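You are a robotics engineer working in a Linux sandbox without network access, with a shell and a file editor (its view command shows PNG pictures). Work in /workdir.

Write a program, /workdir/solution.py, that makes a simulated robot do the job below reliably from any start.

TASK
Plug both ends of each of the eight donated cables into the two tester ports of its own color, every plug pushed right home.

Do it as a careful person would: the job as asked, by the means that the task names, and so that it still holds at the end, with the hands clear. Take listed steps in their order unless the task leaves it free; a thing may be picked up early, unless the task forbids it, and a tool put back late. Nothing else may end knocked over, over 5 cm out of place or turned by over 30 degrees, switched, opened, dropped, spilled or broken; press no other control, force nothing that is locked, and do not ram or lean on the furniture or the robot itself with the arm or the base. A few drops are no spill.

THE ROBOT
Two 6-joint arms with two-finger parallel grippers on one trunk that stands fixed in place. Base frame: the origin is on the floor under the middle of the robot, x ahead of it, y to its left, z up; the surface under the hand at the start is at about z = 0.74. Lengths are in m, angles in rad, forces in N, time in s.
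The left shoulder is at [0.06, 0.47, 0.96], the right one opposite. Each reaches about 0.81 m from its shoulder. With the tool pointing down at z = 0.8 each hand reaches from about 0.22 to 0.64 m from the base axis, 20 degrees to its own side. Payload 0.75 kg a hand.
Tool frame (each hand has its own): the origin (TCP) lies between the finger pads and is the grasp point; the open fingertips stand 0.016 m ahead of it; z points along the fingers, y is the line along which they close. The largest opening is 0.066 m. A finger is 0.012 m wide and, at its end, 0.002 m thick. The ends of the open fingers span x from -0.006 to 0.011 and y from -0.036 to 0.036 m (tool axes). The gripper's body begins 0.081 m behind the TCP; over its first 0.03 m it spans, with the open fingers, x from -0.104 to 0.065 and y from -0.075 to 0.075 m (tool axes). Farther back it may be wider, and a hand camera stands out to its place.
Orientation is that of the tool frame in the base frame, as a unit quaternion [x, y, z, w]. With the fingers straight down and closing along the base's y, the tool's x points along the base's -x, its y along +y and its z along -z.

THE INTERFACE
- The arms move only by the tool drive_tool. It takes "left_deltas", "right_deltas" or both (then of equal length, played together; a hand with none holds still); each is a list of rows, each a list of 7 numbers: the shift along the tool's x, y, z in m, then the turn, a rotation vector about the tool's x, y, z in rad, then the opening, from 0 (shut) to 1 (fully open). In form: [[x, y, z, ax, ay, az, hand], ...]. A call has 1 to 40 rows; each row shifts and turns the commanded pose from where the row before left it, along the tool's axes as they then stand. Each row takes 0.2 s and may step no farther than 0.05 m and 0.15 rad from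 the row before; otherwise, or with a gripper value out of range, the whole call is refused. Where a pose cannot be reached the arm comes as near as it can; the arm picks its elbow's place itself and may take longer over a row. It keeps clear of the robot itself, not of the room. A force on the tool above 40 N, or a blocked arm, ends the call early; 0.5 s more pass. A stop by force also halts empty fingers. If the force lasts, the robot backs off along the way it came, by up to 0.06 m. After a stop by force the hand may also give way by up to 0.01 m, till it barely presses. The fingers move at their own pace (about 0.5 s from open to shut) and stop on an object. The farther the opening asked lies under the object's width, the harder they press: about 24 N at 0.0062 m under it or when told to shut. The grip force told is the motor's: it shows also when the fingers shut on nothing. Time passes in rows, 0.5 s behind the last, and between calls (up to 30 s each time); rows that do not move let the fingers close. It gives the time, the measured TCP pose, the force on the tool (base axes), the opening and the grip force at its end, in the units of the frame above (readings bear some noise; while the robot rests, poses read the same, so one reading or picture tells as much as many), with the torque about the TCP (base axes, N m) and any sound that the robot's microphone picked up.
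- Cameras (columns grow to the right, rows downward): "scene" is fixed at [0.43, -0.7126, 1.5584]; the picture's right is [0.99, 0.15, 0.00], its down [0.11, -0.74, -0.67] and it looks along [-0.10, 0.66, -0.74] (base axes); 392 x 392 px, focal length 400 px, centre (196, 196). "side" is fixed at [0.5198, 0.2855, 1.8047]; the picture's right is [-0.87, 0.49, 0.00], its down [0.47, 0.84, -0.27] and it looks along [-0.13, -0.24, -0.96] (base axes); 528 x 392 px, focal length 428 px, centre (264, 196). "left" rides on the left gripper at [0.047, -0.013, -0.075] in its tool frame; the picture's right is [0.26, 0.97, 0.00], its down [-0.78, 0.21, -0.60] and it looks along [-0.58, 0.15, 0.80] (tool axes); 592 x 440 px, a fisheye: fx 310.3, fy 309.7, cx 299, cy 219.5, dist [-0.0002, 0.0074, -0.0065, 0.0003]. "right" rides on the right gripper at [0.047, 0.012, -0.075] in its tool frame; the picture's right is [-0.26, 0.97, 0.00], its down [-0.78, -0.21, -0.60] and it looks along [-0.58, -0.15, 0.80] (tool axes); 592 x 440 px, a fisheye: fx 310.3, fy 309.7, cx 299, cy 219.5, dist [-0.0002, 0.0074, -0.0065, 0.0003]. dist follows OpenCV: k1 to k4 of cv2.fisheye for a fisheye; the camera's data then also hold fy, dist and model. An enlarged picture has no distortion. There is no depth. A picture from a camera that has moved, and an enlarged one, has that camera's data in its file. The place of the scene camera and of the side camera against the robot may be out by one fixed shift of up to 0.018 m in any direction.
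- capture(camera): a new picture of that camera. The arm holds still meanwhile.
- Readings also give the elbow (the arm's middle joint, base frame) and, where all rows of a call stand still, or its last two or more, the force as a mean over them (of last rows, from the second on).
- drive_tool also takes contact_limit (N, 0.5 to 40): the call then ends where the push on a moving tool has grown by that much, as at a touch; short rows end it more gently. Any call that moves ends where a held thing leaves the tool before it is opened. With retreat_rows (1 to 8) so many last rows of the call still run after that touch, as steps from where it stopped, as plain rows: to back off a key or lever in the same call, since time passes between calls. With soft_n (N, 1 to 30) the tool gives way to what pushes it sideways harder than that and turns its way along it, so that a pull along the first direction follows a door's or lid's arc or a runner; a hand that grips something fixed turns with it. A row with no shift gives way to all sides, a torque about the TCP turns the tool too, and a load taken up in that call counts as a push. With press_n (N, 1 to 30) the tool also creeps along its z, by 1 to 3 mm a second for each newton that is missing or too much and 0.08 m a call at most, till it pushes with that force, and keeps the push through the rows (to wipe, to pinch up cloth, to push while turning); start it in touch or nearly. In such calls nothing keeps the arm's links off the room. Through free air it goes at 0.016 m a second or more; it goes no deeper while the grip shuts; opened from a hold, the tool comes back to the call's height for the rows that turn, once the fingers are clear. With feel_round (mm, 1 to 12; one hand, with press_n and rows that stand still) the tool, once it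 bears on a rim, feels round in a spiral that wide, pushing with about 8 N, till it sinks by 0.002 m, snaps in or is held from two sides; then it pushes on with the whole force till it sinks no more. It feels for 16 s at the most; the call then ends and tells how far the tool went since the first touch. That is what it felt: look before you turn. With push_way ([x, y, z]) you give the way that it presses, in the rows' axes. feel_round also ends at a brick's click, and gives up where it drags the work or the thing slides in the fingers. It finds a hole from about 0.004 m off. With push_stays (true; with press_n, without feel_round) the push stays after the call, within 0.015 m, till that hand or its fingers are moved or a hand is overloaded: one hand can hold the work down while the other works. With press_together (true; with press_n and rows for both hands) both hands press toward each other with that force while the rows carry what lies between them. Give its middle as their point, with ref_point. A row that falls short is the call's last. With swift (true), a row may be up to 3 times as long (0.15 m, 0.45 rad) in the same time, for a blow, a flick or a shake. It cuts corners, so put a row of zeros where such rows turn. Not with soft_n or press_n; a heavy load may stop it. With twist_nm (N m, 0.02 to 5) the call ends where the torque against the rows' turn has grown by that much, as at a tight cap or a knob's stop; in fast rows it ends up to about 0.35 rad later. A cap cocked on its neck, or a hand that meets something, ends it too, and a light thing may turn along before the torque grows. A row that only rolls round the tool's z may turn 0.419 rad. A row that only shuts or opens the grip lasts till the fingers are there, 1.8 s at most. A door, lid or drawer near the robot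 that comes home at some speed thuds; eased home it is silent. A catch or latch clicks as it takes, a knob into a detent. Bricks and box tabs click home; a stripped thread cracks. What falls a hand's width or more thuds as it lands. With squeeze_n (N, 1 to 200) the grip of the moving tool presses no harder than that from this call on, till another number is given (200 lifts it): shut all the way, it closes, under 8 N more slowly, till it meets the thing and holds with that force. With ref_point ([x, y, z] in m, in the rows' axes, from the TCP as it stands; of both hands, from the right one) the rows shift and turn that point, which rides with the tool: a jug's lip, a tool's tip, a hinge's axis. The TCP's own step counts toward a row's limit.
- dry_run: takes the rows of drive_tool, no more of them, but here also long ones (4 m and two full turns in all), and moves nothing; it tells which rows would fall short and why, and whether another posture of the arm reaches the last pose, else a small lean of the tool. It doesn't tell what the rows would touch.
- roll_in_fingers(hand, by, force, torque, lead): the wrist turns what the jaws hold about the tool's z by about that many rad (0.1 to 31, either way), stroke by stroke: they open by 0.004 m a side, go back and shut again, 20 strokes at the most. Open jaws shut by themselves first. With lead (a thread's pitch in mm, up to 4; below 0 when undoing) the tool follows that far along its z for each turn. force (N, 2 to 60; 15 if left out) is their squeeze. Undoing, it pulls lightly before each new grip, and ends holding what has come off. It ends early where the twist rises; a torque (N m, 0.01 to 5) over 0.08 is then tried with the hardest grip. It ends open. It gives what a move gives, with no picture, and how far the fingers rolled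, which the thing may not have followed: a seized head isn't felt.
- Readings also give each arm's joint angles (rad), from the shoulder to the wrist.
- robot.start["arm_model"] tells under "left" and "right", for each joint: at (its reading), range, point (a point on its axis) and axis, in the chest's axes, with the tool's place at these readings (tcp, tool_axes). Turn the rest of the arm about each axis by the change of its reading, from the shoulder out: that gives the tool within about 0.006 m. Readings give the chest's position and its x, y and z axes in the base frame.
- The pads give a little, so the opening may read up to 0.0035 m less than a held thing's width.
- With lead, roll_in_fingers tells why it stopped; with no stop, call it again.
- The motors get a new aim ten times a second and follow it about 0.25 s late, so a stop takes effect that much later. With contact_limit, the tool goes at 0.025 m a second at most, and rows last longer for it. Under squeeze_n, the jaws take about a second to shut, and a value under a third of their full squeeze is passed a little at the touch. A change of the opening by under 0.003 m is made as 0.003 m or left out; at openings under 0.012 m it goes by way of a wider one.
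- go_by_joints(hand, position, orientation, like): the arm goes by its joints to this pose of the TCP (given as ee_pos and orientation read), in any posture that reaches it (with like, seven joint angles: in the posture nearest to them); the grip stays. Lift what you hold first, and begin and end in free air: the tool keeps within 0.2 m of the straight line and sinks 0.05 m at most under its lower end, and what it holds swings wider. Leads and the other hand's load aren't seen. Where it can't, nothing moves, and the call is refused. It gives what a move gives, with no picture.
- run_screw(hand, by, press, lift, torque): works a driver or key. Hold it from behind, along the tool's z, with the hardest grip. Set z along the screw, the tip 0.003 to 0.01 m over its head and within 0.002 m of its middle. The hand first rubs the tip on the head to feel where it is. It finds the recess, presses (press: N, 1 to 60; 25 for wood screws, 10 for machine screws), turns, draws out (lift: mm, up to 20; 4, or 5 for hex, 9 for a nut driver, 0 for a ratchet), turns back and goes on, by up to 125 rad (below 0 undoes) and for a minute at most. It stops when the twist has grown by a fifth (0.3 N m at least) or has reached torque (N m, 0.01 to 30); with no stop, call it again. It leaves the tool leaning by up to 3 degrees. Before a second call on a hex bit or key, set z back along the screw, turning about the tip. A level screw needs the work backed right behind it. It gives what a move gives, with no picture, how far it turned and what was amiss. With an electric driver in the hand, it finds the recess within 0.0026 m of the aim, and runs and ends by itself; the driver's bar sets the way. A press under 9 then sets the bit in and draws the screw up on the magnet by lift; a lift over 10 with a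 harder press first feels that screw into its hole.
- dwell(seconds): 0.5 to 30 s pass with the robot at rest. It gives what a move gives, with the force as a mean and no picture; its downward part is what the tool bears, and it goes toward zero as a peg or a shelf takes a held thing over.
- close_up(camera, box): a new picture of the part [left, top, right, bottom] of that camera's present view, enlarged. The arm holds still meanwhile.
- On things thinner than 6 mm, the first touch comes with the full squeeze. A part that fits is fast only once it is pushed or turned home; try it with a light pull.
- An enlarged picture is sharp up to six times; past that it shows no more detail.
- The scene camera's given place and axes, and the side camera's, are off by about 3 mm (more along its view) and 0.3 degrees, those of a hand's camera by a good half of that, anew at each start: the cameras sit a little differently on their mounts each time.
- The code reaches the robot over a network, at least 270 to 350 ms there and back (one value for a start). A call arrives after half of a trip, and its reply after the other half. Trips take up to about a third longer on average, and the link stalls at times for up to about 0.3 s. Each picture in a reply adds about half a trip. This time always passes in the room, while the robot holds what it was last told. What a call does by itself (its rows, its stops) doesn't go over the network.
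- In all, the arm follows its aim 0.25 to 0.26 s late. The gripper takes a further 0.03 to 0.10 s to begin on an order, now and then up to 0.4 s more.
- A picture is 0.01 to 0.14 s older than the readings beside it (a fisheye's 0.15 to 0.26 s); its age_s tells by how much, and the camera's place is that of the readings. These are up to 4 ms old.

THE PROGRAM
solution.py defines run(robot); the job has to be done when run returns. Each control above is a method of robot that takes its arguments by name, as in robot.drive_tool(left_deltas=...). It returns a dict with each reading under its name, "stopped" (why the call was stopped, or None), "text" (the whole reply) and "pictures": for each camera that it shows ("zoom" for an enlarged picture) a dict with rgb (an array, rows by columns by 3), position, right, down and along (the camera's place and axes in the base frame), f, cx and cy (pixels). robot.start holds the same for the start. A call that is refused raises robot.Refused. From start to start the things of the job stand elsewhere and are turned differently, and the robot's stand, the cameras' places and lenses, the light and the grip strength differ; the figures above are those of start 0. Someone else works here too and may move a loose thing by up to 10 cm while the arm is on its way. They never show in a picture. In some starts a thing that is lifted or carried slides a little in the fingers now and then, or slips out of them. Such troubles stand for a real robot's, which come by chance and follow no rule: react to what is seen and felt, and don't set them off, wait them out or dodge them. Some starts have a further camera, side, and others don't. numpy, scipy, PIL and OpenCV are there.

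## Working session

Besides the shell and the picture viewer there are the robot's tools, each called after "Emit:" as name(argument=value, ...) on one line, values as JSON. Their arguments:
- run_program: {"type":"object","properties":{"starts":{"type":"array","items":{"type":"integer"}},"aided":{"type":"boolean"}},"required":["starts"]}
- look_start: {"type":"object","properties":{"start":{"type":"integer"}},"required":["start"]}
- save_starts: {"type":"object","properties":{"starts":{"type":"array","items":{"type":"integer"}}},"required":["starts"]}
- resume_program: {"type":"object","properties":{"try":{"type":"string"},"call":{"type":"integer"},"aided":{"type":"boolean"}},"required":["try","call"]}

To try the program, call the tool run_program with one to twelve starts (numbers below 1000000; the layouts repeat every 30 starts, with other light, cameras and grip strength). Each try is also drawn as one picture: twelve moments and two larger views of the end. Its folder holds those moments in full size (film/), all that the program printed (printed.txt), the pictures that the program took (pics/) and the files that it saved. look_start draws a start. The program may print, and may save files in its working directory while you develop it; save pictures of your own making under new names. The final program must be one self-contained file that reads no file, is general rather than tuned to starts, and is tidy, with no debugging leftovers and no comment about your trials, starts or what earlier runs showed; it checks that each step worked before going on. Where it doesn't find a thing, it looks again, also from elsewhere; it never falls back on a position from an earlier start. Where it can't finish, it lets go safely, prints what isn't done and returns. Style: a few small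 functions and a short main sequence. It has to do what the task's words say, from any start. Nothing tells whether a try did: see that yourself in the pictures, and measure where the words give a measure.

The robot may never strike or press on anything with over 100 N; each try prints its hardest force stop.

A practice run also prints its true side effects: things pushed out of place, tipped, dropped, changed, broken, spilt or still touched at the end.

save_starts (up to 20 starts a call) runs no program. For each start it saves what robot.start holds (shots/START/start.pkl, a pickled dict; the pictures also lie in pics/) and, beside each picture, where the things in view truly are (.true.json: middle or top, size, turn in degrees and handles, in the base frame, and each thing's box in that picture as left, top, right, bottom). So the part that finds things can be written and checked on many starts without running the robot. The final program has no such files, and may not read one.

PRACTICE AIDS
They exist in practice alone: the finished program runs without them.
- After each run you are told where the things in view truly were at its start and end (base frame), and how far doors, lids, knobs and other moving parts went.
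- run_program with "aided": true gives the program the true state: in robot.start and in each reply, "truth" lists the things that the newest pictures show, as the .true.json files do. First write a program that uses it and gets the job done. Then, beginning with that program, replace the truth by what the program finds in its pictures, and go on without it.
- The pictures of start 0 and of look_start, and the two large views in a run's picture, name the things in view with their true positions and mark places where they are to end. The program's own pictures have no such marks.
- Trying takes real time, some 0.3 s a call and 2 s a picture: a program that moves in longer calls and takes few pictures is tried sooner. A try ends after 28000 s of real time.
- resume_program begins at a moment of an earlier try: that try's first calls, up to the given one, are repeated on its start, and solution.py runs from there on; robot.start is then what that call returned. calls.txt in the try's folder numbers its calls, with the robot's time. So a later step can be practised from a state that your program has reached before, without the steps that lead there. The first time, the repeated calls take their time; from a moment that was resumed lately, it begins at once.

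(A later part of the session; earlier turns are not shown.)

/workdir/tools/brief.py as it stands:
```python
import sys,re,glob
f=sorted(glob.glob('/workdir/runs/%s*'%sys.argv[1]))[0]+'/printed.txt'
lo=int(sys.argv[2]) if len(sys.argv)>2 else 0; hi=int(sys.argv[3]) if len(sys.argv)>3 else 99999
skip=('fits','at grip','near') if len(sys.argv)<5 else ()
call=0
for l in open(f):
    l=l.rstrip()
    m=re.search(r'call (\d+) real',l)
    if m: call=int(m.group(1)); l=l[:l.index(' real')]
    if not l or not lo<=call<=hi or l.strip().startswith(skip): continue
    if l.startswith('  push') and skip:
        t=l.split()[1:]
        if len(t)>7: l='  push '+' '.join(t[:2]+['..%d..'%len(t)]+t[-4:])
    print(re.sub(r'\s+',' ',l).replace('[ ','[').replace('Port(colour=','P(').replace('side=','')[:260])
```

View /workdir/v/a.png

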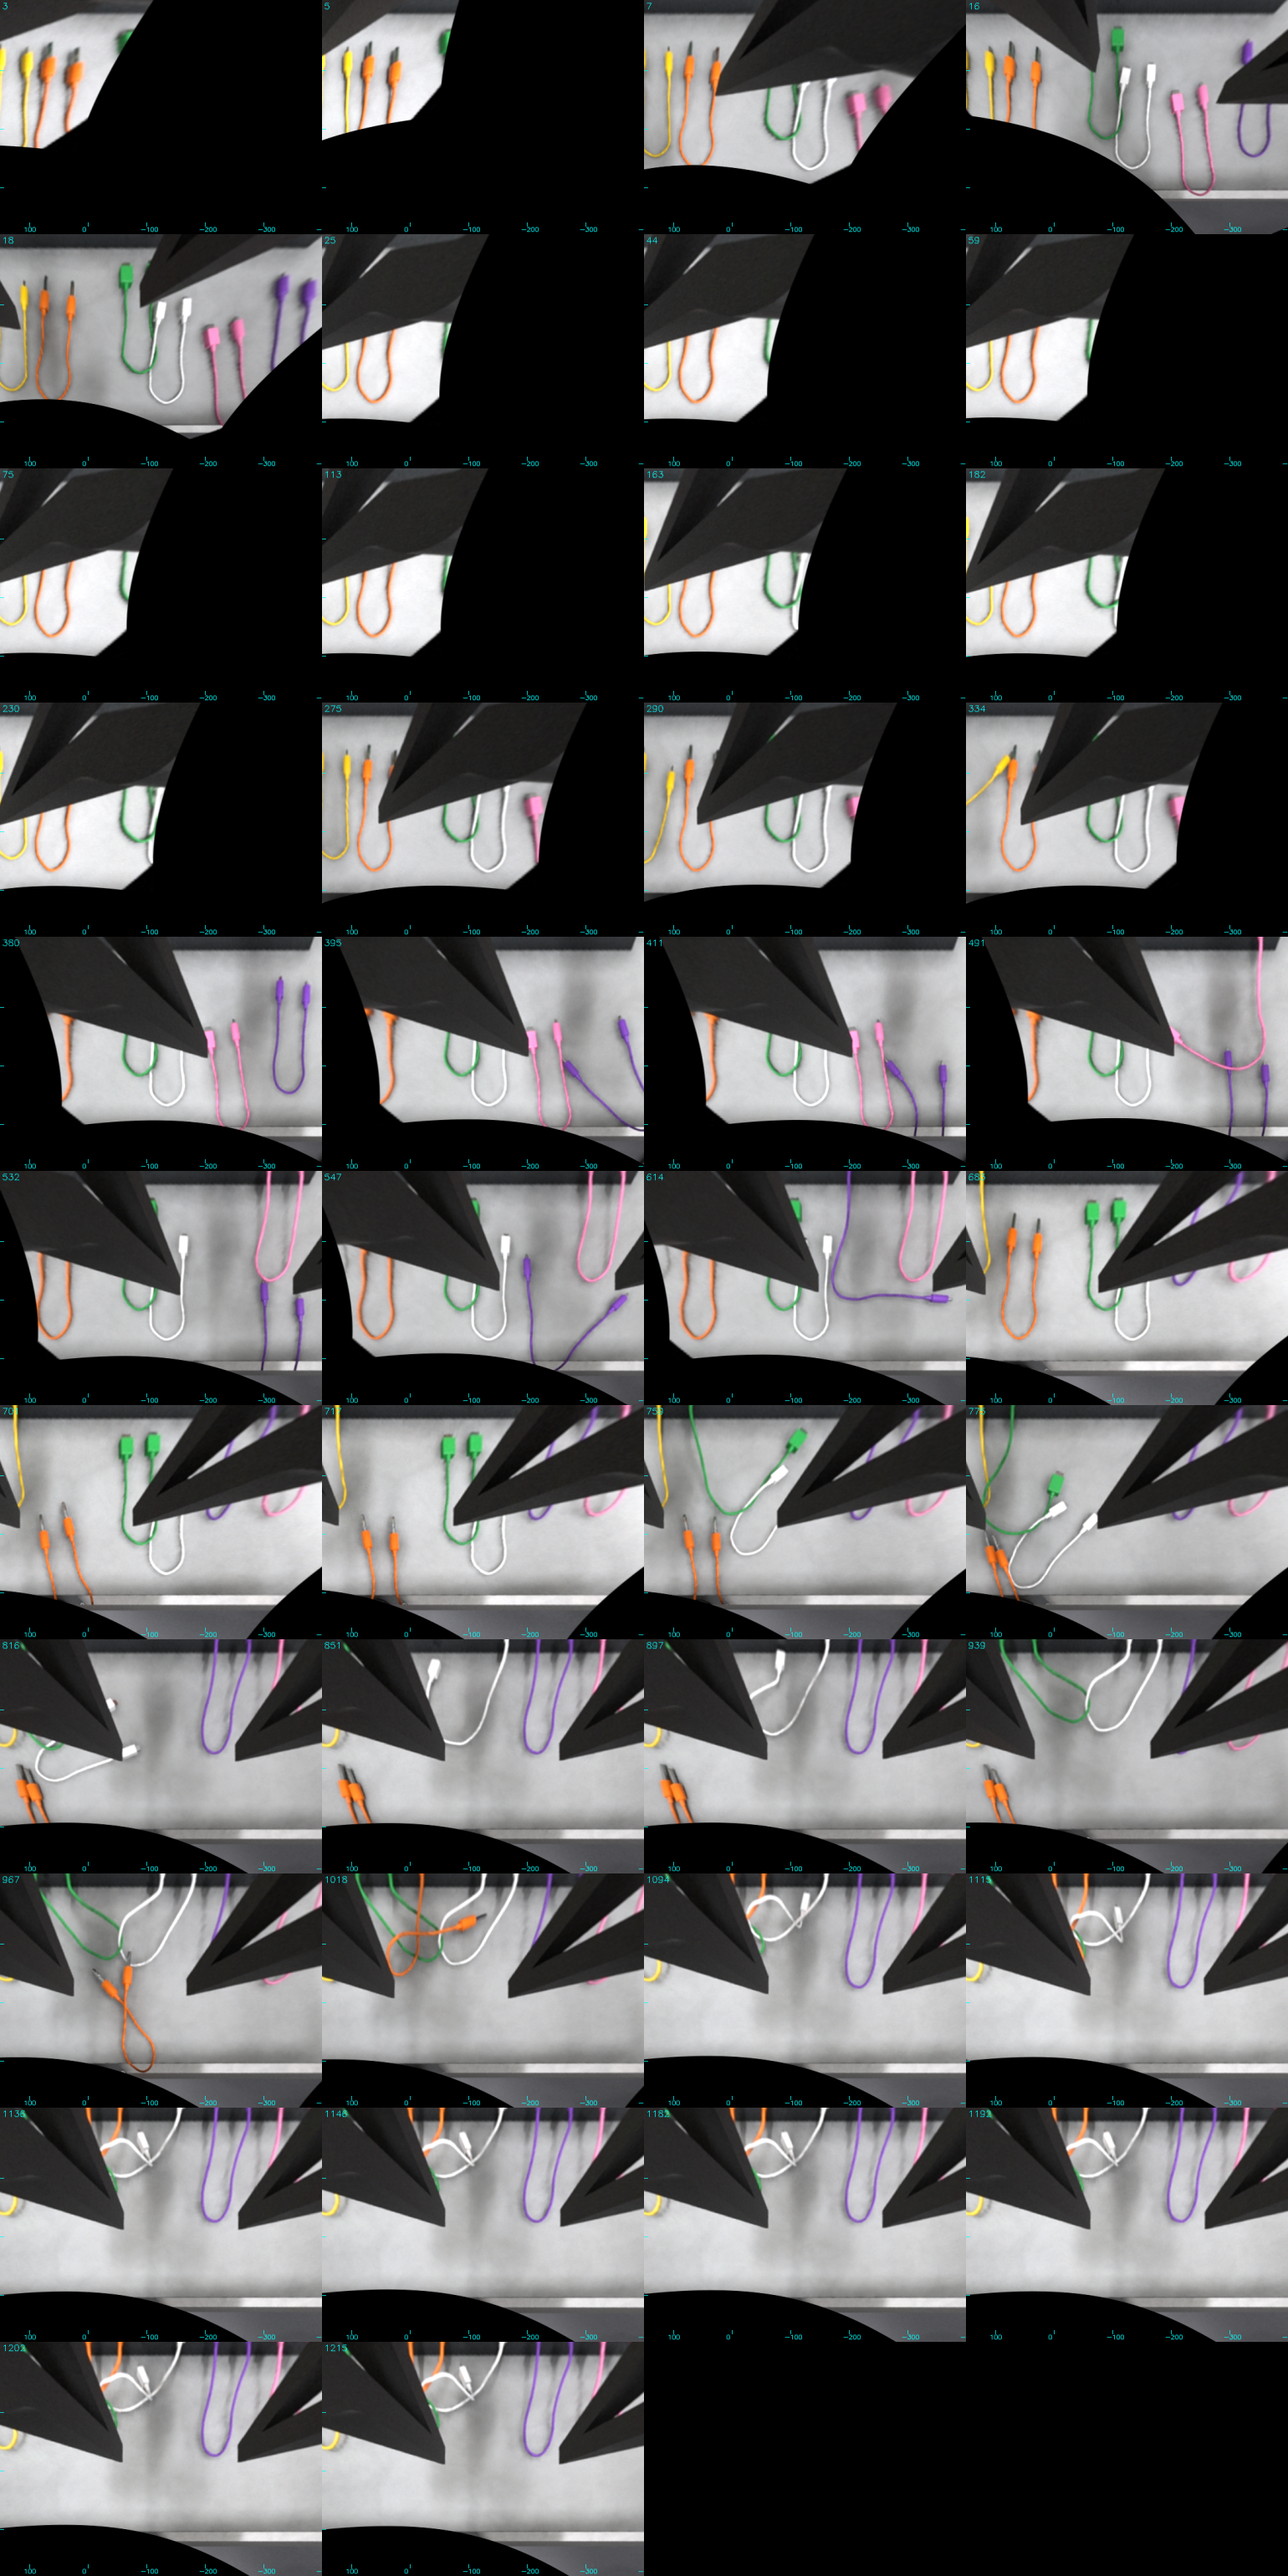

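```bash
cd /workdir && python3 tools/brief.py 031_start74 500 1090 | cut -c1-220
```

```text
purple t=850 call 518
 survey 2 gre(-67 -61 7) whi(-51 -155 -15) pur(-204 -349 -97)
 inspect barrel [-204.8 -345.9 6.4 -0. 0. -96.2] share 0.91
 insert P(6, -1) right effort 26 tilt 14 roll 0
 width 11.7 of 12.8 along -2.0 gaps [12. 12.]
 measure [-0. -0.5 0.2 0. -0. -0. ] share 0.25
 measure [-0.1 0.4 -0.1 0. -0.6 -0. ] share 0.25
 push 0.6,0.4,0.9@0/7 2.4,0.4,0.7@0/8 ..10.. 6.4,0.5,0.6@4/15 8.5,0.5,0.4@5/16 9.1,0.5,0.4@4/17 SNAP
purple t=909 call 553
 port 1 [-0.4 0.2 0.2 -0. 0. -0.3] share 0.28
 port -1 [-0.5 0.1 0.1 -0. 0. -0.1] share 0.27
green t=911 call 556
 survey 2 gre(-68 -20 0) gre(-69 -64 0) ora(-92 30 0) ora(-92 73 7) whi(-54 -117 -22)
 clear orange
 inspect large jack [-94.1 74.4 7.4 0. -0. 5.6] share 0.81
 to [-215. 70. 0.] right tilt 14 skew 0
 width 13.2 of 14.7 along 1.0 gaps [3.5 12. ]
 missed by 69 570
 SETBACK the arm fell short
 missed by 15 572
green t=950 call 574
 port 1 [0. 0. 0. 0. 0. 0.] share 0.00
 port -1 [0. 0. 0. 0. 0. 0.] share 0.00
 survey 2 gre(-68 -20 0) gre(-68 -61 7) ora(-134 72 7) ora(-123 31 7) whi(-53 -118 -22)
 clear orange
 inspect large jack [-138.1 72. 7.4 -0. -0. 7. ] share 0.93
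 to [-215. 70. 0.] right tilt 14 skew 0
 width 13.5 of 14.7 along -2.0 gaps [12. 12.]
green t=981 call 593
 survey 2 gre(-68 -20 0) gre(-69 -64 0) ora(-185 28 15) ora(-206 72 15) whi(-52 -118 -22)
 clear orange
 inspect large jack [-185.9 29.6 7.4 0. -0. 13.7] share 0.93
 to [-215. 30. 0.] right tilt 14 skew 0
 width 13.5 of 14.7 along -2.0 gaps [12. 12.]
green t=1007 call 608
 survey 2 gre(-68 -62 7) gre(-68 -20 0) ora(-209 27 0) ora(-206 70 7) whi(-53 -118 -22)
 inspect video [-70.2 -19.2 5.9 -0. -0. 0.1] share 0.96
 insert P(3, 1) right effort 37 tilt 45 roll 0
 width 19.8 of 21.0 along -2.0 gaps [12. 12.]
 measure [2.2 -0.1 1.2 -0. -0.6 -0. ] share 0.59
 measure [-0.1 -0.2 0. -0. -0.4 0. ] share 0.54
 push 0.0,1.3,-0.2@0/12 1.3,1.0,0.3@0/7 ..15.. 5.2,0.7,0.3@15/28 8.3,0.7,0.3@17/18 10.0,0.3,0.2@15/26 SNAP
green t=1073 call 648
 survey 2 gre(-44 -72 -29) ora(-209 27 0) ora(-207 70 7) whi(-47 -107 -45)
 missed by 11 653
 inspect video [-47.9 -69.9 5.9 -0. -0. -30.5] share 0.93
 insert P(3, -1) right effort 31 tilt 45 roll 0
 width 19.8 of 21.0 along -2.0 gaps [12. 12.]
 measure [1.5 0.2 0.5 0.1 -0.4 -0. ] share 0.46
 measure [-0. 0.1 -0.1 0. -0.6 -0. ] share 0.54
 push 0.7,0.8,0.3@0/7 1.4,1.7,0.3@0/11 ..15.. 5.7,0.8,0.6@15/25 5.9,0.8,0.2@17/27 9.8,0.1,0.7@19/23 SNAP
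green t=1140 call 688
 port 1 [0.4 0.1 -0.2 -0. -0. -0.3] share 0.38
 port -1 [0.3 -0.2 0.1 0. 0. 0.6] share 0.31
white t=1143 call 691
 survey 2 ora(-209 28 7) whi(-92 -99 -59) whi(-55 -74 -75)
 spread
 inspect USB-C [-62.3 -77.2 -0.7 76.7 11.8 -60.3] share 0.62
 to [-125. -60. 0.] right tilt 40 skew 45
 width 9.3 of 14.0 along -2.0 gaps [12. 12.]
 even path [0.96 0.71 1.49 -0.71 1.03 1.42] [0.9 0.54 2.39 0.12 -0.84 0.96]
 missed by 37 705
 SETBACK the arm fell short
 even path [0.75 0.4 2.14 1.62 0.13 -0.81] [0.96 0.53 2.44 0.19 -0.87 0.96]
 missed by 56 707
 recover the arm fell short
 even path [0.79 0.37 2.14 1.15 0.04 -0.29] [0.79 0.35 2.14 0.75 0.05 0.11]
 even path [0.79 0.35 2.14 0.75 0.05 0.11] [0.62 0.71 2.36 2.66 1.17 -1.45]
 recover stopped in row 23 (right hand): the force on the tool passed its limit at 42 N (the readings are from after the stop); the commanded pose is now the measured one
white t=1194 call 713
 port 1 [0. 0. 0. 0. 0. 0.] share 0.00
 port -1 [0. 0. 0. 0. 0. 0.] share 0.00
 survey 2 ora(-208 30 7) whi(-81 -74 -7) whi(-104 -118 -75)
 spread
 inspect USB-C [-86.2 -74. 7.6 -6.4 2.9 -13.5] share 0.87
 to [-125. -70. 0.] right tilt 22 skew 0
 width 12.9 of 14.0 along -2.0 gaps [12. 12.]
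white t=1224 call 731
 survey 2 ora(-209 29 7) whi(-104 -121 -67) whi(-116 -74 -7)
 inspect USB-C [-105.2 -123.3 -0.4 -4.8 4.1 -70.1] share 0.78
 insert P(5, -1) right effort 26 tilt 20 roll 0
 width 12.9 of 14.0 along -2.0 gaps [12. 12.]
 measure [-2.9 -1.3 3.2 0.1 -13.5 -0. ] share 0.24
 measure [-1.1 0.2 0.1 0.1 -1.6 -0. ] share 0.25
 SETBACK the plug has swung in the fingers
white t=1264 call 752
 port 1 [0. 0. 0. 0. 0. 0.] share 0.00
 port -1 [0. 0. 0. 0. 0. 0.] share 0.00
 survey 2 ora(-208 29 7) whi(-140 -142 -59) whi(-168 -130 -67)
 inspect USB-C [-139.7 -145.6 -0.8 -4.1 9.8 -59.4] share 0.65
 insert P(5, -1) right effort 26 tilt 20 roll 0
 width 12.9 of 14.0 along -2.0 gaps [12. 12.]
 measure [-6.6 -0.1 5. 0.1 -8.5 -0. ] share 0.33
 measure [-0.2 0. 0.2 0. -0.1 -0. ] share 0.26
 SETBACK the plug has swung in the fingers
white t=1306 call 776
 port 1 [0. 0. 0. 0. 0. 0.] share 0.00
 port -1 [0. 0. 0. 0. 0. 0.] share 0.00
 survey 2 ora(-207 30 7) whi(-91 -131 -29) whi(-173 -135 -75)
 inspect USB-C [-173.8 -135.9 0.8 0.9 -6.7 -75.4] share 0.74
 insert P(5, -1) right effort 26 tilt 20 roll 0
 width 12.9 of 14.0 along -2.0 gaps [12. 12.]
 measure [1.9 0.8 0.4 -0. -0.2 -0. ] share 0.19
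 SETBACK the plug doesn't show in the fingers
orange t=1344 call 797
 missed by 12 798
 survey 2 ora(-206 71 7) ora(-208 28 7) whi(-86 -136 -29) whi(-156 -132 -45)
 inspect large jack [-211.8 28.9 7.4 0. -0. 4.6] share 0.93
 insert P(4, -1) right effort 29 tilt 14 roll 12
 width 13.5 of 14.7 along -2.0 gaps [12. 12.]
 measure [0.6 0.2 0.2 -0. 0.1 -0. ] share 0.29
 measure [-0.2 0. 0.3 -0. 0.5 -0. ] share 0.29
 push 0.5,0.5,-0.1@0/8 2.4,-0.0,-0.1@0/9 ..31.. 30.9,0.4,0.2@14/26 31.5,0.3,0.3@16/30 35.4,0.1,0.5@18/28 SNAP
orange t=1441 call 859
 survey 2 ora(-195 68 97) whi(-87 -135 -29) whi(-152 -135 -52)
 missed by 8 864
 inspect large jack [-196.4 66. 7.4 -0. -0. 97.9] share 0.93
 insert P(4, 1) right effort 29 tilt 29 roll 0
 width 13.8 of 14.7 along -2.0 gaps [12. 12.]
 measure [-0.3 0.1 0.3 -0. -0.1 0. ] share 0.34
 even path [0.98 0.61 1.69 0.63 0.55 -1.33] [1.25 0.52 1.88 -0.86 0.73 1.79]
 measure [-0.4 -0.3 0.1 -0. 0.1 0.1] share 0.34
 push 0.7,1.1,-0.0@0/10 0.8,1.3,-0.2@0/10 ..27.. 20.3,0.7,0.5@23/30 27.2,0.2,2.1@25/27 29.8,0.4,1.5@17/25 SNAP
orange t=1535 call 913
 port 1 [0.1 0.4 0.3 -0. 0.1 -1. ] share 0.29
 port -1 [0.2 0.2 0.2 -0. 0. -0.2] share 0.28
red t=1537 call 916
 port 1 [0.2 0.3 -0. 0. -0. 0.3] share 0.29
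 port -1 [-0.3 0.3 -0.1 -0. -0. -0.7] share 0.34
blue t=1545 call 920
 port 1 [-0.6 0.2 -0.2 0. -0. -1. ] share 0.33
 port -1 [0.4 0.2 0. -0. 0. -0.6] share 0.38
yellow t=1548 call 923
 port 1 [-0.8 0.4 0.2 0. 0. -0.8] share 0.26
 port -1 [-1.2 0.4 0.2 -0. 0. -0.7] share 0.27
pink t=1551 call 926
 port 1 [0. 0.3 0.1 -0. 0. -0.7] share 0.29
 port -1 [-1.3 0.2 0.2 -0. 0. -0.4] share 0.28
purple t=1559 call 930
 port 1 [-0.3 0.1 0.2 0. 0. -0.6] share 0.28
 port -1 [-0.5 0.1 0.2 -0. 0. -0. ] share 0.28
green t=1562 call 933
 port 1 [0.2 0.4 -0.1 -0. -0. -0.3] share 0.36
 port -1 [0.1 0. -0. -0. -0. -0.2] share 0.33
white t=1567 call 936
 survey 2 whi(-152 -133 -52) whi(-88 -135 -37)
 spread
 inspect USB-C [-152.3 -135.7 -1.8 -2.1 -6.6 -52.3] share 0.65
 to [-155. -110. 0.] right tilt 7 skew 0
 width 12.9 of 14.0 along -2.0 gaps [12. 12.]
white t=1600 call 952
 survey 2 whi(-157 -119 -45) whi(-89 -132 -29)
 inspect USB-C [-91.7 -130.5 5.1 -0. 0. -35.5] share 0.77
 insert P(5, -1) right effort 26 tilt 20 roll 0
 width 12.9 of 14.0 along -2.0 gaps [12. 12.]
 measure [0.3 -0.2 0.2 -0. -0.2 -0. ] share 0.29
 measure [-0.1 0.4 -0.3 -0. -0.8 -0. ] share 0.33
 push -0.4,0.7,0.2@0/9 0.1,1.1,0.2@0/11 ..11.. 2.5,0.8,-0.1@9/23 4.5,0.8,0.1@11/18 6.3,0.7,0.1@11/21 SNAP
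white t=1662 call 993
 survey 2 whi(-164 -147 -59)
 inspect USB-C [-165.5 -148.1 0. 1.8 -10.7 -62.4] share 0.68
 insert P(5, 1) right effort 27 tilt 25 roll 0
 width 12.9 of 14.0 along -2.0 gaps [12. 12.]
 measure [2.1 0.4 0.3 -0. 0.1 0. ] share 0.19
 SETBACK the plug doesn't show in the fingers
white t=1695 call 1010
 port 1 [0. 0. 0. 0. 0. 0.] share 0.00
 port -1 [0.4 0.2 -0. -0. 0. -1.5] share 0.23
 survey 2 whi(-132 -155 -29)
 inspect USB-C [-136.3 -153.7 5.1 0. 0. -34.6] share 0.89
 insert P(5, 1) right effort 27 tilt 25 roll 0
 width 12.9 of 14.0 along -2.0 gaps [12. 12.]
 measure [0.9 -0.2 0.4 0. -0.3 -0. ] share 0.27
 measure [-0. 0.1 -0.1 0. -0.6 -0. ] share 0.38
 push -0.6,1.4,0.2@0/3 0.5,1.2,-0.1@0/9 ..12.. 2.7,0.4,-0.1@8/17 4.4,0.3,0.0@9/16 5.4,0.4,0.0@9/19 SNAP
white t=1756 call 1051
 port 1 [-0.7 0.4 0. -0. 0. -0.9] share 0.30
 port -1 [0.2 0.3 -0. -0. 0. -1.7] share 0.23
orange t=1758 call 1054
 port 1 [-0.1 0.2 0.3 0. 0. -0.2] share 0.29
 port -1 [0.2 0. 0.2 0. 0. -0.5] share 0.28
red t=1761 call 1057
 port 1 [0.3 0.5 0. -0. 0. -0.4] share 0.29
 port -1 [-0.1 0.6 -0.1 -0. -0. -0.8] share 0.34
blue t=1769 call 1061
 port 1 [-0.7 0. -0.3 0. -0. -0.7] share 0.33
 port -1 [0.3 0.2 -0.1 -0. -0. -0. ] share 0.30
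yellow t=1772 call 1064
 port 1 [-0.7 0.3 0.2 0. 0. -0.7] share 0.26
 port -1 [-1.1 0.3 0.2 -0. 0. -0.6] share 0.27
pink t=1776 call 1067
 port 1 [-0.1 0.2 0. -0. 0. -0.6] share 0.29
 port -1 [-1.5 0.1 0.2 -0. 0. -0.4] share 0.27
purple t=1783 call 1071
 port 1 [-0.5 0.3 0.2 -0. 0. -0.5] share 0.28
 port -1 [-0.6 0.2 0.1 -0. 0. -0.2] share 0.28
green t=1787 call 1074
 port 1 [-0. 0.1 -0.1 -0. -0. 0.3] share 0.37
 port -1 [0. -0.2 0. 0. 0. 0.9] share 0.33
white t=1792 call 1077
 port 1 [-0.8 0.4 0. -0. 0. -1. ] share 0.30
 port -1 [0.2 0.4 -0. 0. 0. -1.1] share 0.25
orange t=1796 call 1080
 port 1 [0.1 0.3 0.3 -0. 0.1 -0.7] share 0.29
 port -1 [0.4 0.2 0.2 0. 0. -0.7] share 0.28
cpu 87
```

```bash
cd /workdir && python3 tools/maps.py 031_start74 500-1090 -300 200 4 0.7
```

```text
17
```

View /workdir/v/a.png

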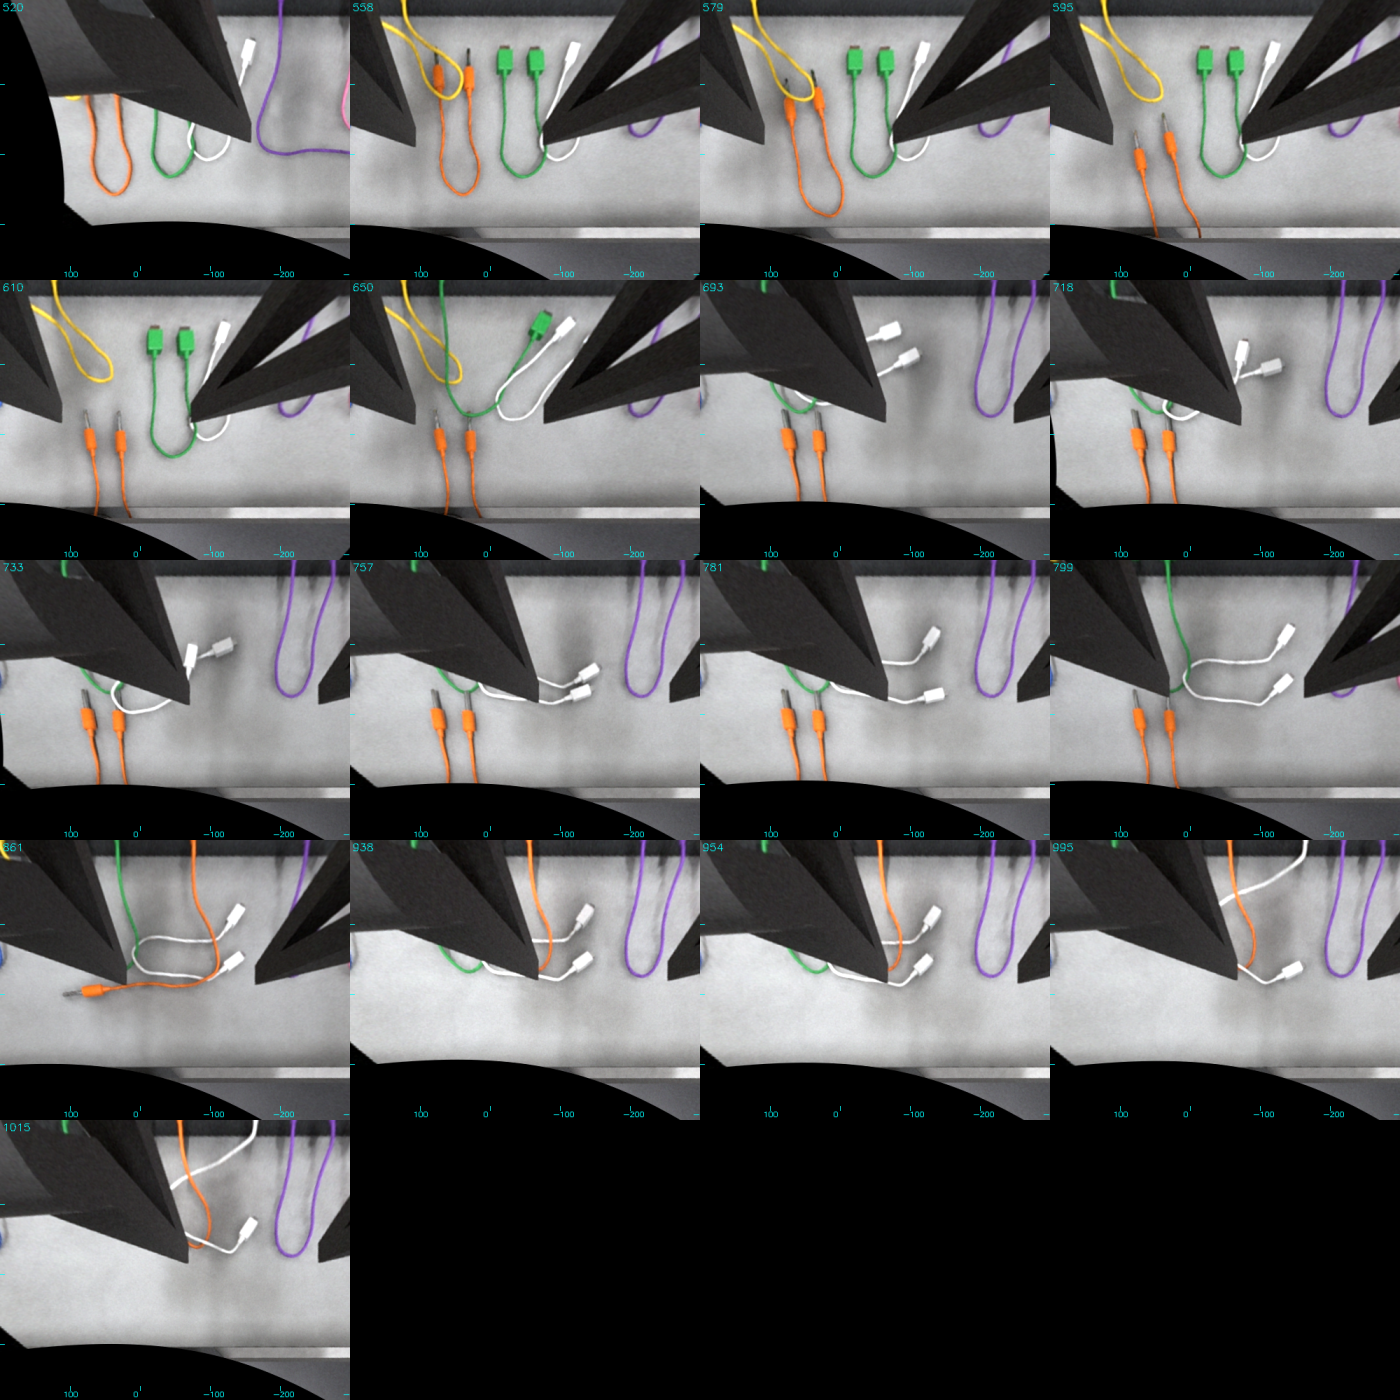

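```bash
cd /workdir && python3 tools/pics.py 031_start74 691-1030 zoom 6 260; cat tools/pics.py; cat tools/dev.py
```

```text
37
"""usage: pics.py run first-last|a,b,c [zoom|full|all] [cols] [height] -> v/a.png"""
import sys; sys.path[:0]=['/workdir','/workdir/tools']
from dev import *
import core
P=pictures(sys.argv[1]); want=set()
for part in sys.argv[2].split(','):
    a=[int(x) for x in part.split('-')]; want|=set(range(a[0],a[-1]+1))
which=sys.argv[3] if len(sys.argv)>3 else 'all'; cols=int(sys.argv[4]) if len(sys.argv)>4 else 4; h=int(sys.argv[5]) if len(sys.argv)>5 else 300
ims=[]
for n,(f,e) in P.items():
    if n in want and (which=='all' or (which=='zoom')==('zoom' in f)):
        im=np.array(Image.open(f).convert('RGB')); k=h/im.shape[0]; im=cv2.resize(im,None,fx=k,fy=k,interpolation=cv2.INTER_AREA)
        for kind,where,col in e.get('draw',[]):
            for p in core.outline(view_of((f,e)),kind,where,60)[1]: cv2.circle(im,(int(p[0]*k),int(p[1]*k)),1,col,-1)
        cv2.putText(im,str(n),(3,15),0,0.5,(0,255,255),1); ims.append(im)
save(grid(ims,cols),'v/a.png'); print(len(ims))
import json, numpy as np, cv2, glob, pickle
from PIL import Image
np.set_printoptions(precision=4,suppress=True,linewidth=170)
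def load(path):
    path=path.replace('.png','')
    d=json.load(open(path+'.json')); d={k:(np.array(v) if isinstance(v,list) else v) for k,v in d.items()}
    d['rgb']=np.array(Image.open(path+'.png').convert('RGB')); return d
def save(a,path,scale=1):
    a=np.asarray(a)
    if a.dtype!=np.uint8: a=np.clip(a*(255 if a.max()<=1.5 else 1),0,255).astype(np.uint8)
    if scale!=1: a=cv2.resize(a,None,fx=scale,fy=scale,interpolation=cv2.INTER_CUBIC if scale>1 else cv2.INTER_AREA)
    Image.fromarray(a).save(path)
def grid(ims,cols):
    ims=[np.dstack([i]*3) if i.ndim==2 else i for i in ims]
    h=max(i.shape[0] for i in ims); w=max(i.shape[1] for i in ims)
    M=np.zeros((h*((len(ims)+cols-1)//cols),w*cols,3),np.uint8)
    for k,i in enumerate(ims): M[(k//cols)*h:(k//cols)*h+i.shape[0],(k%cols)*w:(k%cols)*w+i.shape[1]]=i
    return M
class _U(pickle.Unpickler):
    def find_class(self, module, name):
        return super().find_class('core' if module.startswith('core') else module, name)
def unpickle(data):
    import io; return _U(io.BytesIO(data)).load()
def folder(run): return sorted(glob.glob('/workdir/runs/%s*'%run))[0]
def log_of(run): return unpickle(open(folder(run)+'/log.pkl','rb').read())
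def pictures(run):
    """call number -> (file, log entry)"""
    run=sorted(glob.glob('/workdir/runs/%s*'%run))[0]
    log=unpickle(open(run+'/log.pkl','rb').read())
    files=[f for f in sorted(glob.glob(run+'/pics/*.png'),key=lambda f:int(f.split('/')[-1].split('_')[0])) if not f.split('/')[-1].startswith('000_')]
    keys=sorted(log['pics'])
    if len(files)>len(keys)+3: files=files[-len(keys):]
    return {k:(f,log['pics'][k]) for k,f in zip(keys,files)}
def view_of(entry):
    import core
    f,e=entry; v=core.View(load(f),e['gains']); v.pose=e['pose']; return v
```

View /workdir/v/a.png

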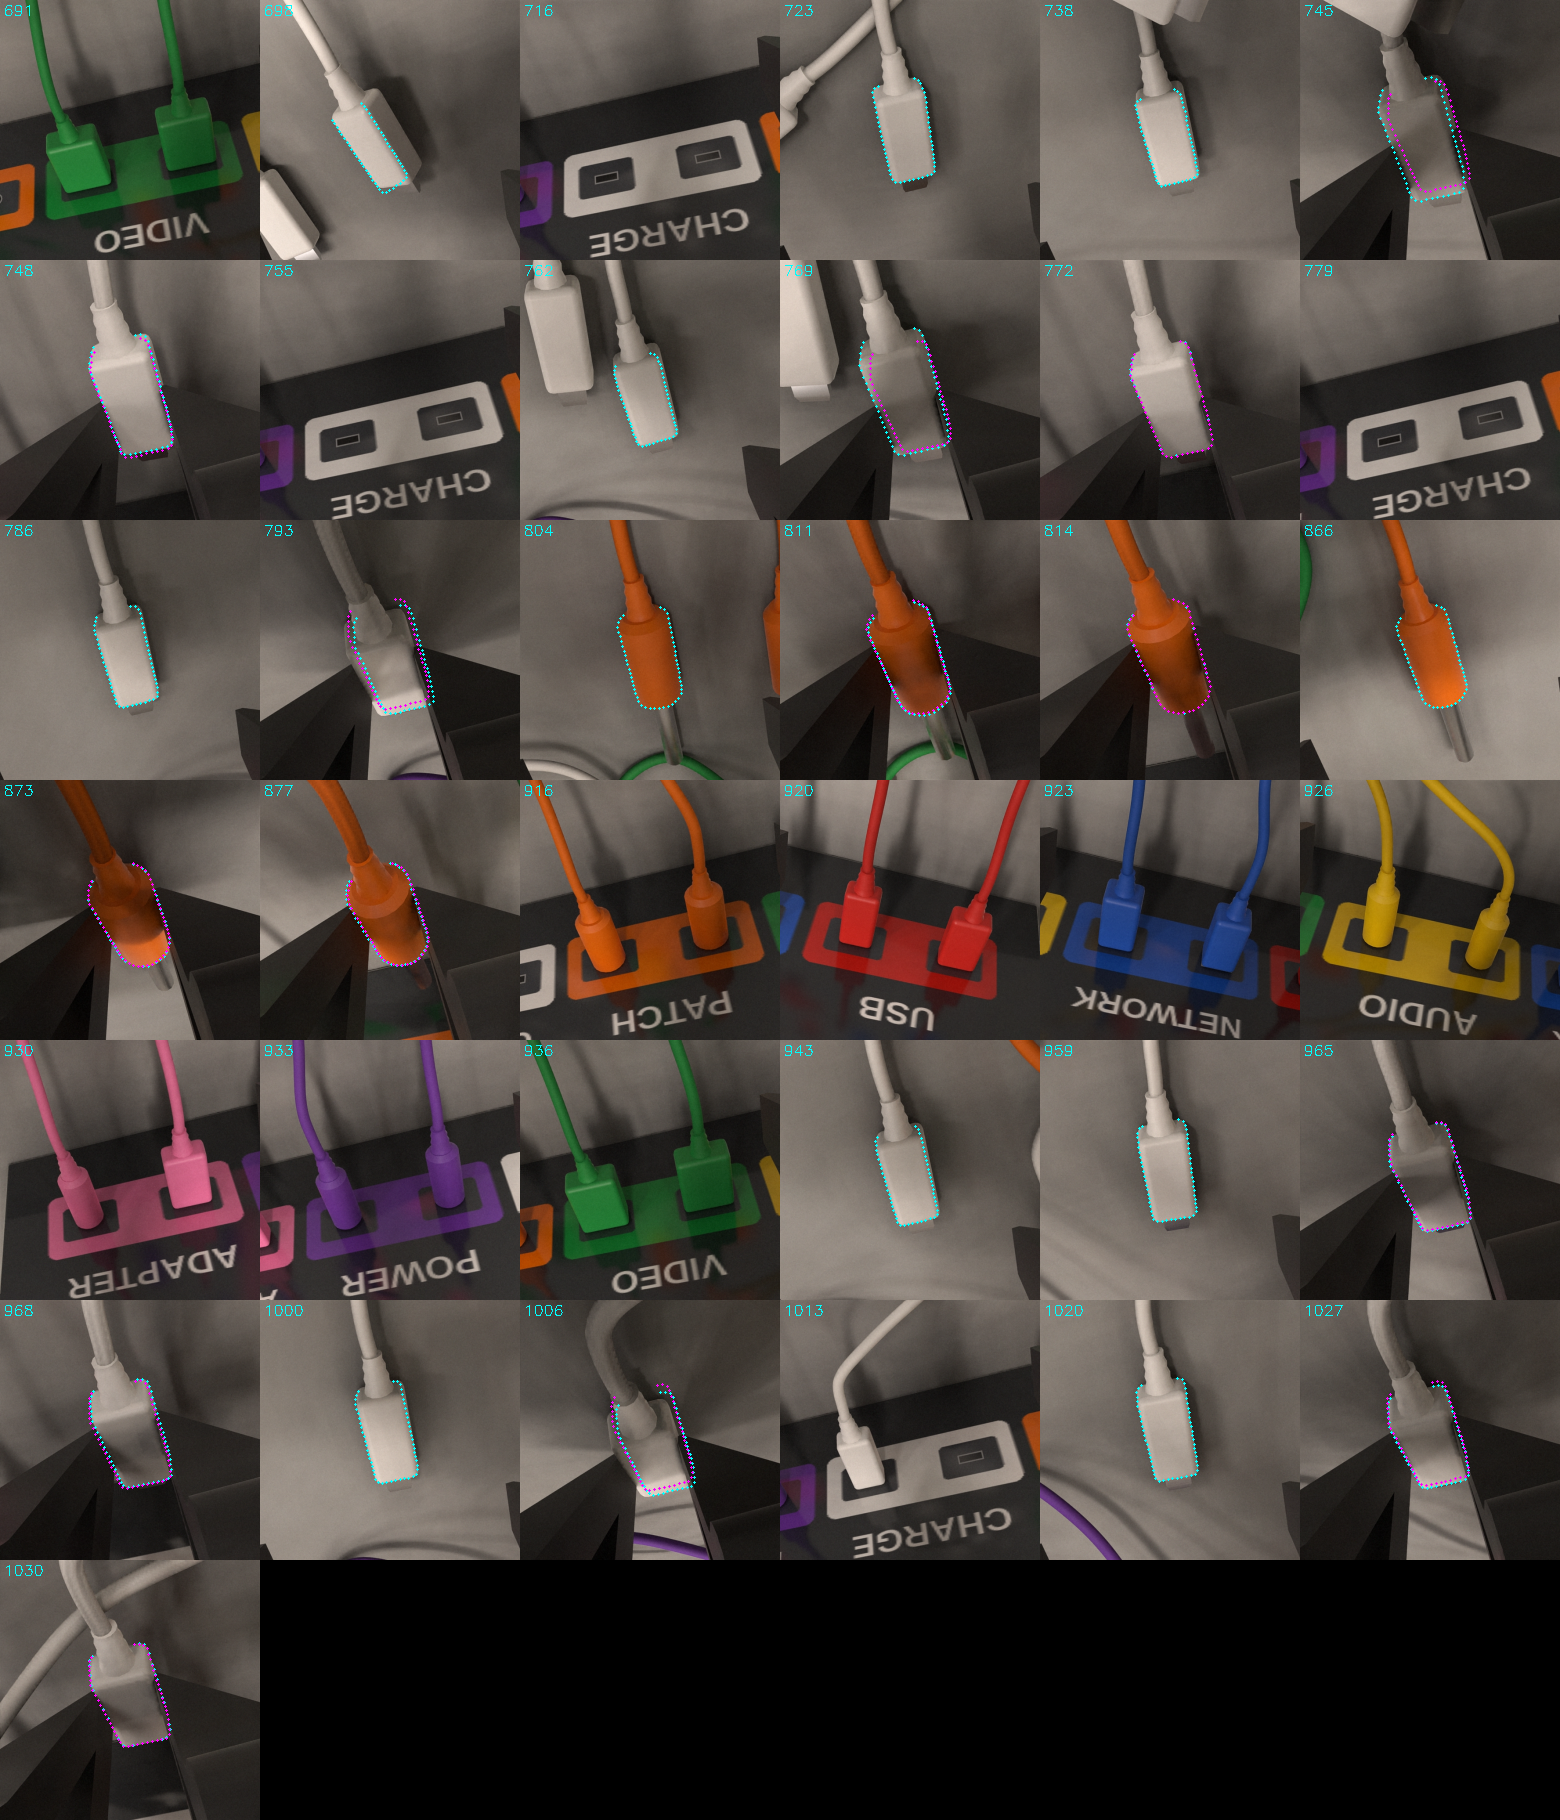

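```bash
cd /workdir && python3 tools/brief.py 031_start86 430 720 | cut -c1-200; echo ======; python3 tools/brief.py 031_start48 840 960 | cut -c1-200; echo =====; python3 tools/brief.py 031_start53 380 480 | cut -c1-200; grep -h "missed by" runs/031*/printed.txt | awk '$3>20' | cut -c1-330
```

```text
pink t=686 call 447
 port 1 [0.7 0.6 0.1 -0. 0. -0.9] share 0.29
 port -1 [-1.2 0.5 0.2 0. 0. -2. ] share 0.28
purple t=688 call 450
 survey 2 gre(-104 -51 29) whi(-116 -117 -7) whi(-141 -178 -22) pur(-203 -330 45) pur(-149 -389 29)
 wait for white
white t=694 call 454
 missed by 9 455
 survey 2 gre(-134 -15 29) gre(-104 -52 29) ora(-78 32 0) whi(-140 -179 -22) whi(-115 -118 -7) pur(-204 -331 45)
 inspect USB-C [-117.2 -117.7 5.1 0. 0. -9.5] share 0.94
 insert P(5, 1) right effort 31 tilt 45 roll 0
 width 12.8 of 14.0 along -2.0 gaps [12. 12.]
 measure [1.3 0.7 0.4 -0. 0. -0. ] share 0.28
 measure [-0.3 -0.4 0.6 -0. 0.1 0. ] share 0.40
 push -0.6,0.8,-0.2@0/11 0.3,1.0,-0.3@0/10 ..12.. 3.7,0.7,-0.3@9/21 5.4,0.7,-0.1@11/17 7.0,0.7,-0.1@11/19 SNAP
white t=750 call 491
 survey 2 gre(-134 -16 29) gre(-103 -52 29) ora(-79 32 0) whi(-110 -226 -59) pur(-204 -331 45)
 inspect USB-C [-109.9 -230.4 -3.3 -2.3 8.7 -59.8] share 0.74
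 insert P(5, -1) right effort 29 tilt 45 roll 0
 width 13.0 of 14.0 along -2.0 gaps [12. 12.]
 measure [1.7 0.5 1. 0. -30.8 -0. ] share 0.21
 measure [-2.5 -0.3 5.3 0.1 20.5 -0. ] share 0.18
 SETBACK the plug doesn't show in the fingers
white t=789 call 511
 port 1 [-0.2 0.4 -0. -0. 0. -2.5] share 0.29
 port -1 [0. 0. 0. 0. 0. 0.] share 0.00
 survey 2 gre(-133 -15 29) gre(-104 -54 29) ora(-78 32 0) whi(-111 -200 -37) pur(-203 -330 45)
 inspect USB-C [-113.9 -199.9 0.3 -73.8 -4.1 -40.6] share 0.65
 insert P(5, -1) right effort 29 tilt 45 roll 0
 width 12.8 of 14.0 along -2.0 gaps [12. 12.]
 measure [-0.1 -0.3 -1.2 0. 20.1 0. ] share 0.21
 measure [-0.3 -0.4 0.9 0. 6.2 0. ] share 0.30
 SETBACK the plug has swung in the fingers
white t=828 call 536
 missed by 10 537
 port 1 [-0.5 0.5 -0.1 0. -0. -1.7] share 0.30
 port -1 [0. 0. 0. 0. 0. 0.] share 0.00
 survey 2 gre(-133 -15 29) gre(-102 -55 37) ora(-78 32 0) whi(-54 -156 -7) pur(-204 -331 45)
 inspect USB-C [-58.1 -154.5 7.9 19. 1.1 -3.6] share 0.82
 insert P(5, -1) right effort 30 tilt 35 roll 0
 width 12.8 of 14.0 along -2.0 gaps [12. 12.]
 measure [1. 0.7 -0.2 -0.1 -0.4 0. ] share 0.38
 measure [0.3 -0.2 0.1 -0. -0.6 0. ] share 0.39
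 push -1.5,1.2,0.6@0/11 -0.9,1.4,0.6@0/12 ..21.. 2.0,1.4,0.1@10/21 2.1,1.4,0.1@11/19 4.4,1.0,0.2@11/13 SNAP
white t=920 call 595
 port 1 [-0.1 -0.2 0. -0. 0. -0.6] share 0.29
 port -1 [-0.4 -0.1 0. -0. 0. 1.3] share 0.24
purple t=922 call 598
 survey 2 gre(-102 -62 29) pur(-203 -330 45) pur(-149 -389 29)
 inspect barrel [-204.2 -330.9 6.4 0. -0. 45.3] share 0.92
 insert P(6, 1) right effort 30 tilt 14 roll 12
 width 11.7 of 12.8 along -2.0 gaps [12. 12.]
 measure [0.7 0.1 0.1 -0. 0.1 -0. ] share 0.26
 measure [-0.2 0.3 -0.1 0. 0. -0. ] share 0.26
 push 0.6,0.4,-0.9@0/11 1.7,0.2,-0.9@0/12 ..49.. now the measured one
purple t=987 call 639
 survey 2 gre(-102 -62 29) pur(-165 -366 -82)
 inspect barrel [-166. -362.8 6.4 -0. -0. -84.1] share 0.91
 insert P(6, -1) right effort 27 tilt 25 roll 0
 width 11.4 of 12.8 along -2.0 gaps [12. 12.]
 measure [-0.6 0.3 0.3 -0. -0.2 -0. ] share 0.28
 measure [0.3 0.1 0.4 -0. -0.4 -0. ] share 0.28
 push 0.1,-0.2,0.1@0/9 1.1,0.1,-0.1@0/11 ..18.. 9.0,0.7,-0.7@16/30 9.4,0.9,-0.7@18/33 12.6,0.9,-0.4@19/32 SNAP
purple t=1060 call 683
 port 1 [-0.4 0.3 0.2 -0. 0. -0.8] share 0.28
 port -1 [-0.9 0.3 0. -0. 0. -0.6] share 0.28
green t=1062 call 686
 survey 2 gre(-133 -16 22) gre(-105 -66 37) ora(-78 31 -7) ora(-68 74 0)
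 clear orange
 inspect large jack [-81.7 32.5 7.4 0. -0. -4.3] share 0.93
 to [-215. 30. 0.] left tilt 40 skew 0
 width 13.4 of 14.7 along -2.0 gaps [12. 12.]
green t=1094 call 703
 survey 2 gre(-133 -16 22) gre(-105 -66 37) ora(-176 74 -7) ora(-205 29 -7)
 clear orange
 inspect large jack [-177.4 74.8 7.4 0. -0. -11. ] share 0.92
 to [-215. 70. 0.] left tilt 14 skew 0
 width 13.4 of 14.7 along -2.0 gaps [12. 12.]
green t=1120 call 718
 survey 2 gre(-133 -16 22) gre(-105 -66 37) ora(-209 69 0) ora(-208 29 0)
 inspect video [-136.4 -16.9 5.9 -0. -0. 26. ] share 0.96
 insert P(3, 1) left effort 33 tilt 35 roll 0
 width 19.8 of 21.0 along -2.0 gaps [12. 12.]
 measure [-0.3 1. 0.2 -0. -0.4 -0. ] share 0.52
 measure [-0.1 0.1 -0. -0. -0.4 0. ] share 0.51
 push -0.0,-0.4,0.8@0/11 0.4,-0.7,0.8@0/14 ..14.. 5.1,-0.0,-0.1@9/20 5.3,-0.2,-0.0@11/23 8.4,-0.2,0.1@13/21 SNAP
======
orange t=1470 call 893
 survey 2 ora(-238 24 -112)
 inspect large jack [-238.7 24. 7.4 -0. -0. -114.5] share 0.93
 to [-135. -20. 0.] left tilt 29 skew 0
 width 13.8 of 14.7 along -2.0 gaps [12. 12.]
 even path [1.02 0.65 1.7 0.72 0.64 -1.58] [1.42 0.86 1.27 -0.69 1. 1.75]
 missed by 97 908
 SETBACK the arm fell short
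 missed by 9 910
 missed by 10 912
orange t=1515 call 912
 missed by 11 913
 port 1 [0. 0. 0. 0. 0. 0.] share 0.00
 port -1 [-0.8 0.3 0.2 -0. 0. -0.7] share 0.29
 survey 2 ora(-139 -25 0)
 inspect large jack [-140.5 -25.4 7.4 -0. -0. -4.2] share 0.93
 insert P(4, 1) right effort 32 tilt 45 roll 0
 width 13.6 of 14.7 along -2.0 gaps [12. 12.]
 measure [-1.1 0.2 0.5 0. -0.3 0. ] share 0.44
 measure [-0.1 0.1 0.2 0. -0.1 0. ] share 0.44
 push -0.4,-0.0,-1.2@0/9 0.3,-0.3,-0.9@0/9 ..48.. now the measured one
=====
pink t=637 call 411
 port 1 [0. 0. 0. 0. 0. 0.] share 0.00
 port -1 [-1.3 0.1 0.2 0. 0.1 -0.9] share 0.28
 askew [-3.3 0.5 1.5 -0.5 5.8 -1. ] [6.6 0.1 -0.9] share 0.28
 press width 5.4 tilt 10 [0.2 0.1 0.1 -0. 0.1 0.1]
 push 7.1,0.4,-0.7@0/13 7.1,0.4,-0.8@1/13 ..17.. 9.3,0.4,-0.5@25/6 9.2,0.2,-0.4@27/9 9.3,0.2,-0.4@28/9 no
 shove [1.4 -0.9 9.7] [2. 4. -6.] no None
 missed by 31 443
 SETBACK the arm fell short
pink t=690 call 445
 port 1 [0. 0. 0. 0. 0. 0.] share 0.00
 port -1 [0. 0. 0. 0. 0. 0.] share 0.00
 survey 2 whi(-118 -117 15) whi(-101 -159 15) pur(-211 -331 0) pur(-197 -261 7) pin(-37 -335 -7) pin(-64 -213 29)
 inspect barrel [-41.4 -334.1 6.4 0. -0. -7.2] share 0.91
 insert P(7, -1) right effort 26 tilt 14 roll 0
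 width 11.7 of 12.8 along -2.0 gaps [12. 12.]
 measure [0.6 -0.3 0.3 -0. 0.1 0. ] share 0.27
 measure [-0.6 -0.3 0. -0. 0.3 0. ] share 0.27
 push 0.8,0.2,0.6@0/7 2.1,0.1,0.4@0/11 ..13.. 7.0,-0.7,-0.2@9/20 8.6,-0.4,0.0@11/21 10.0,-0.3,-0.0@10/24 SNAP
   missed by 97 908 
   missed by 31 443 
   missed by 69 570 
   missed by 37 705 
   missed by 56 707 
```

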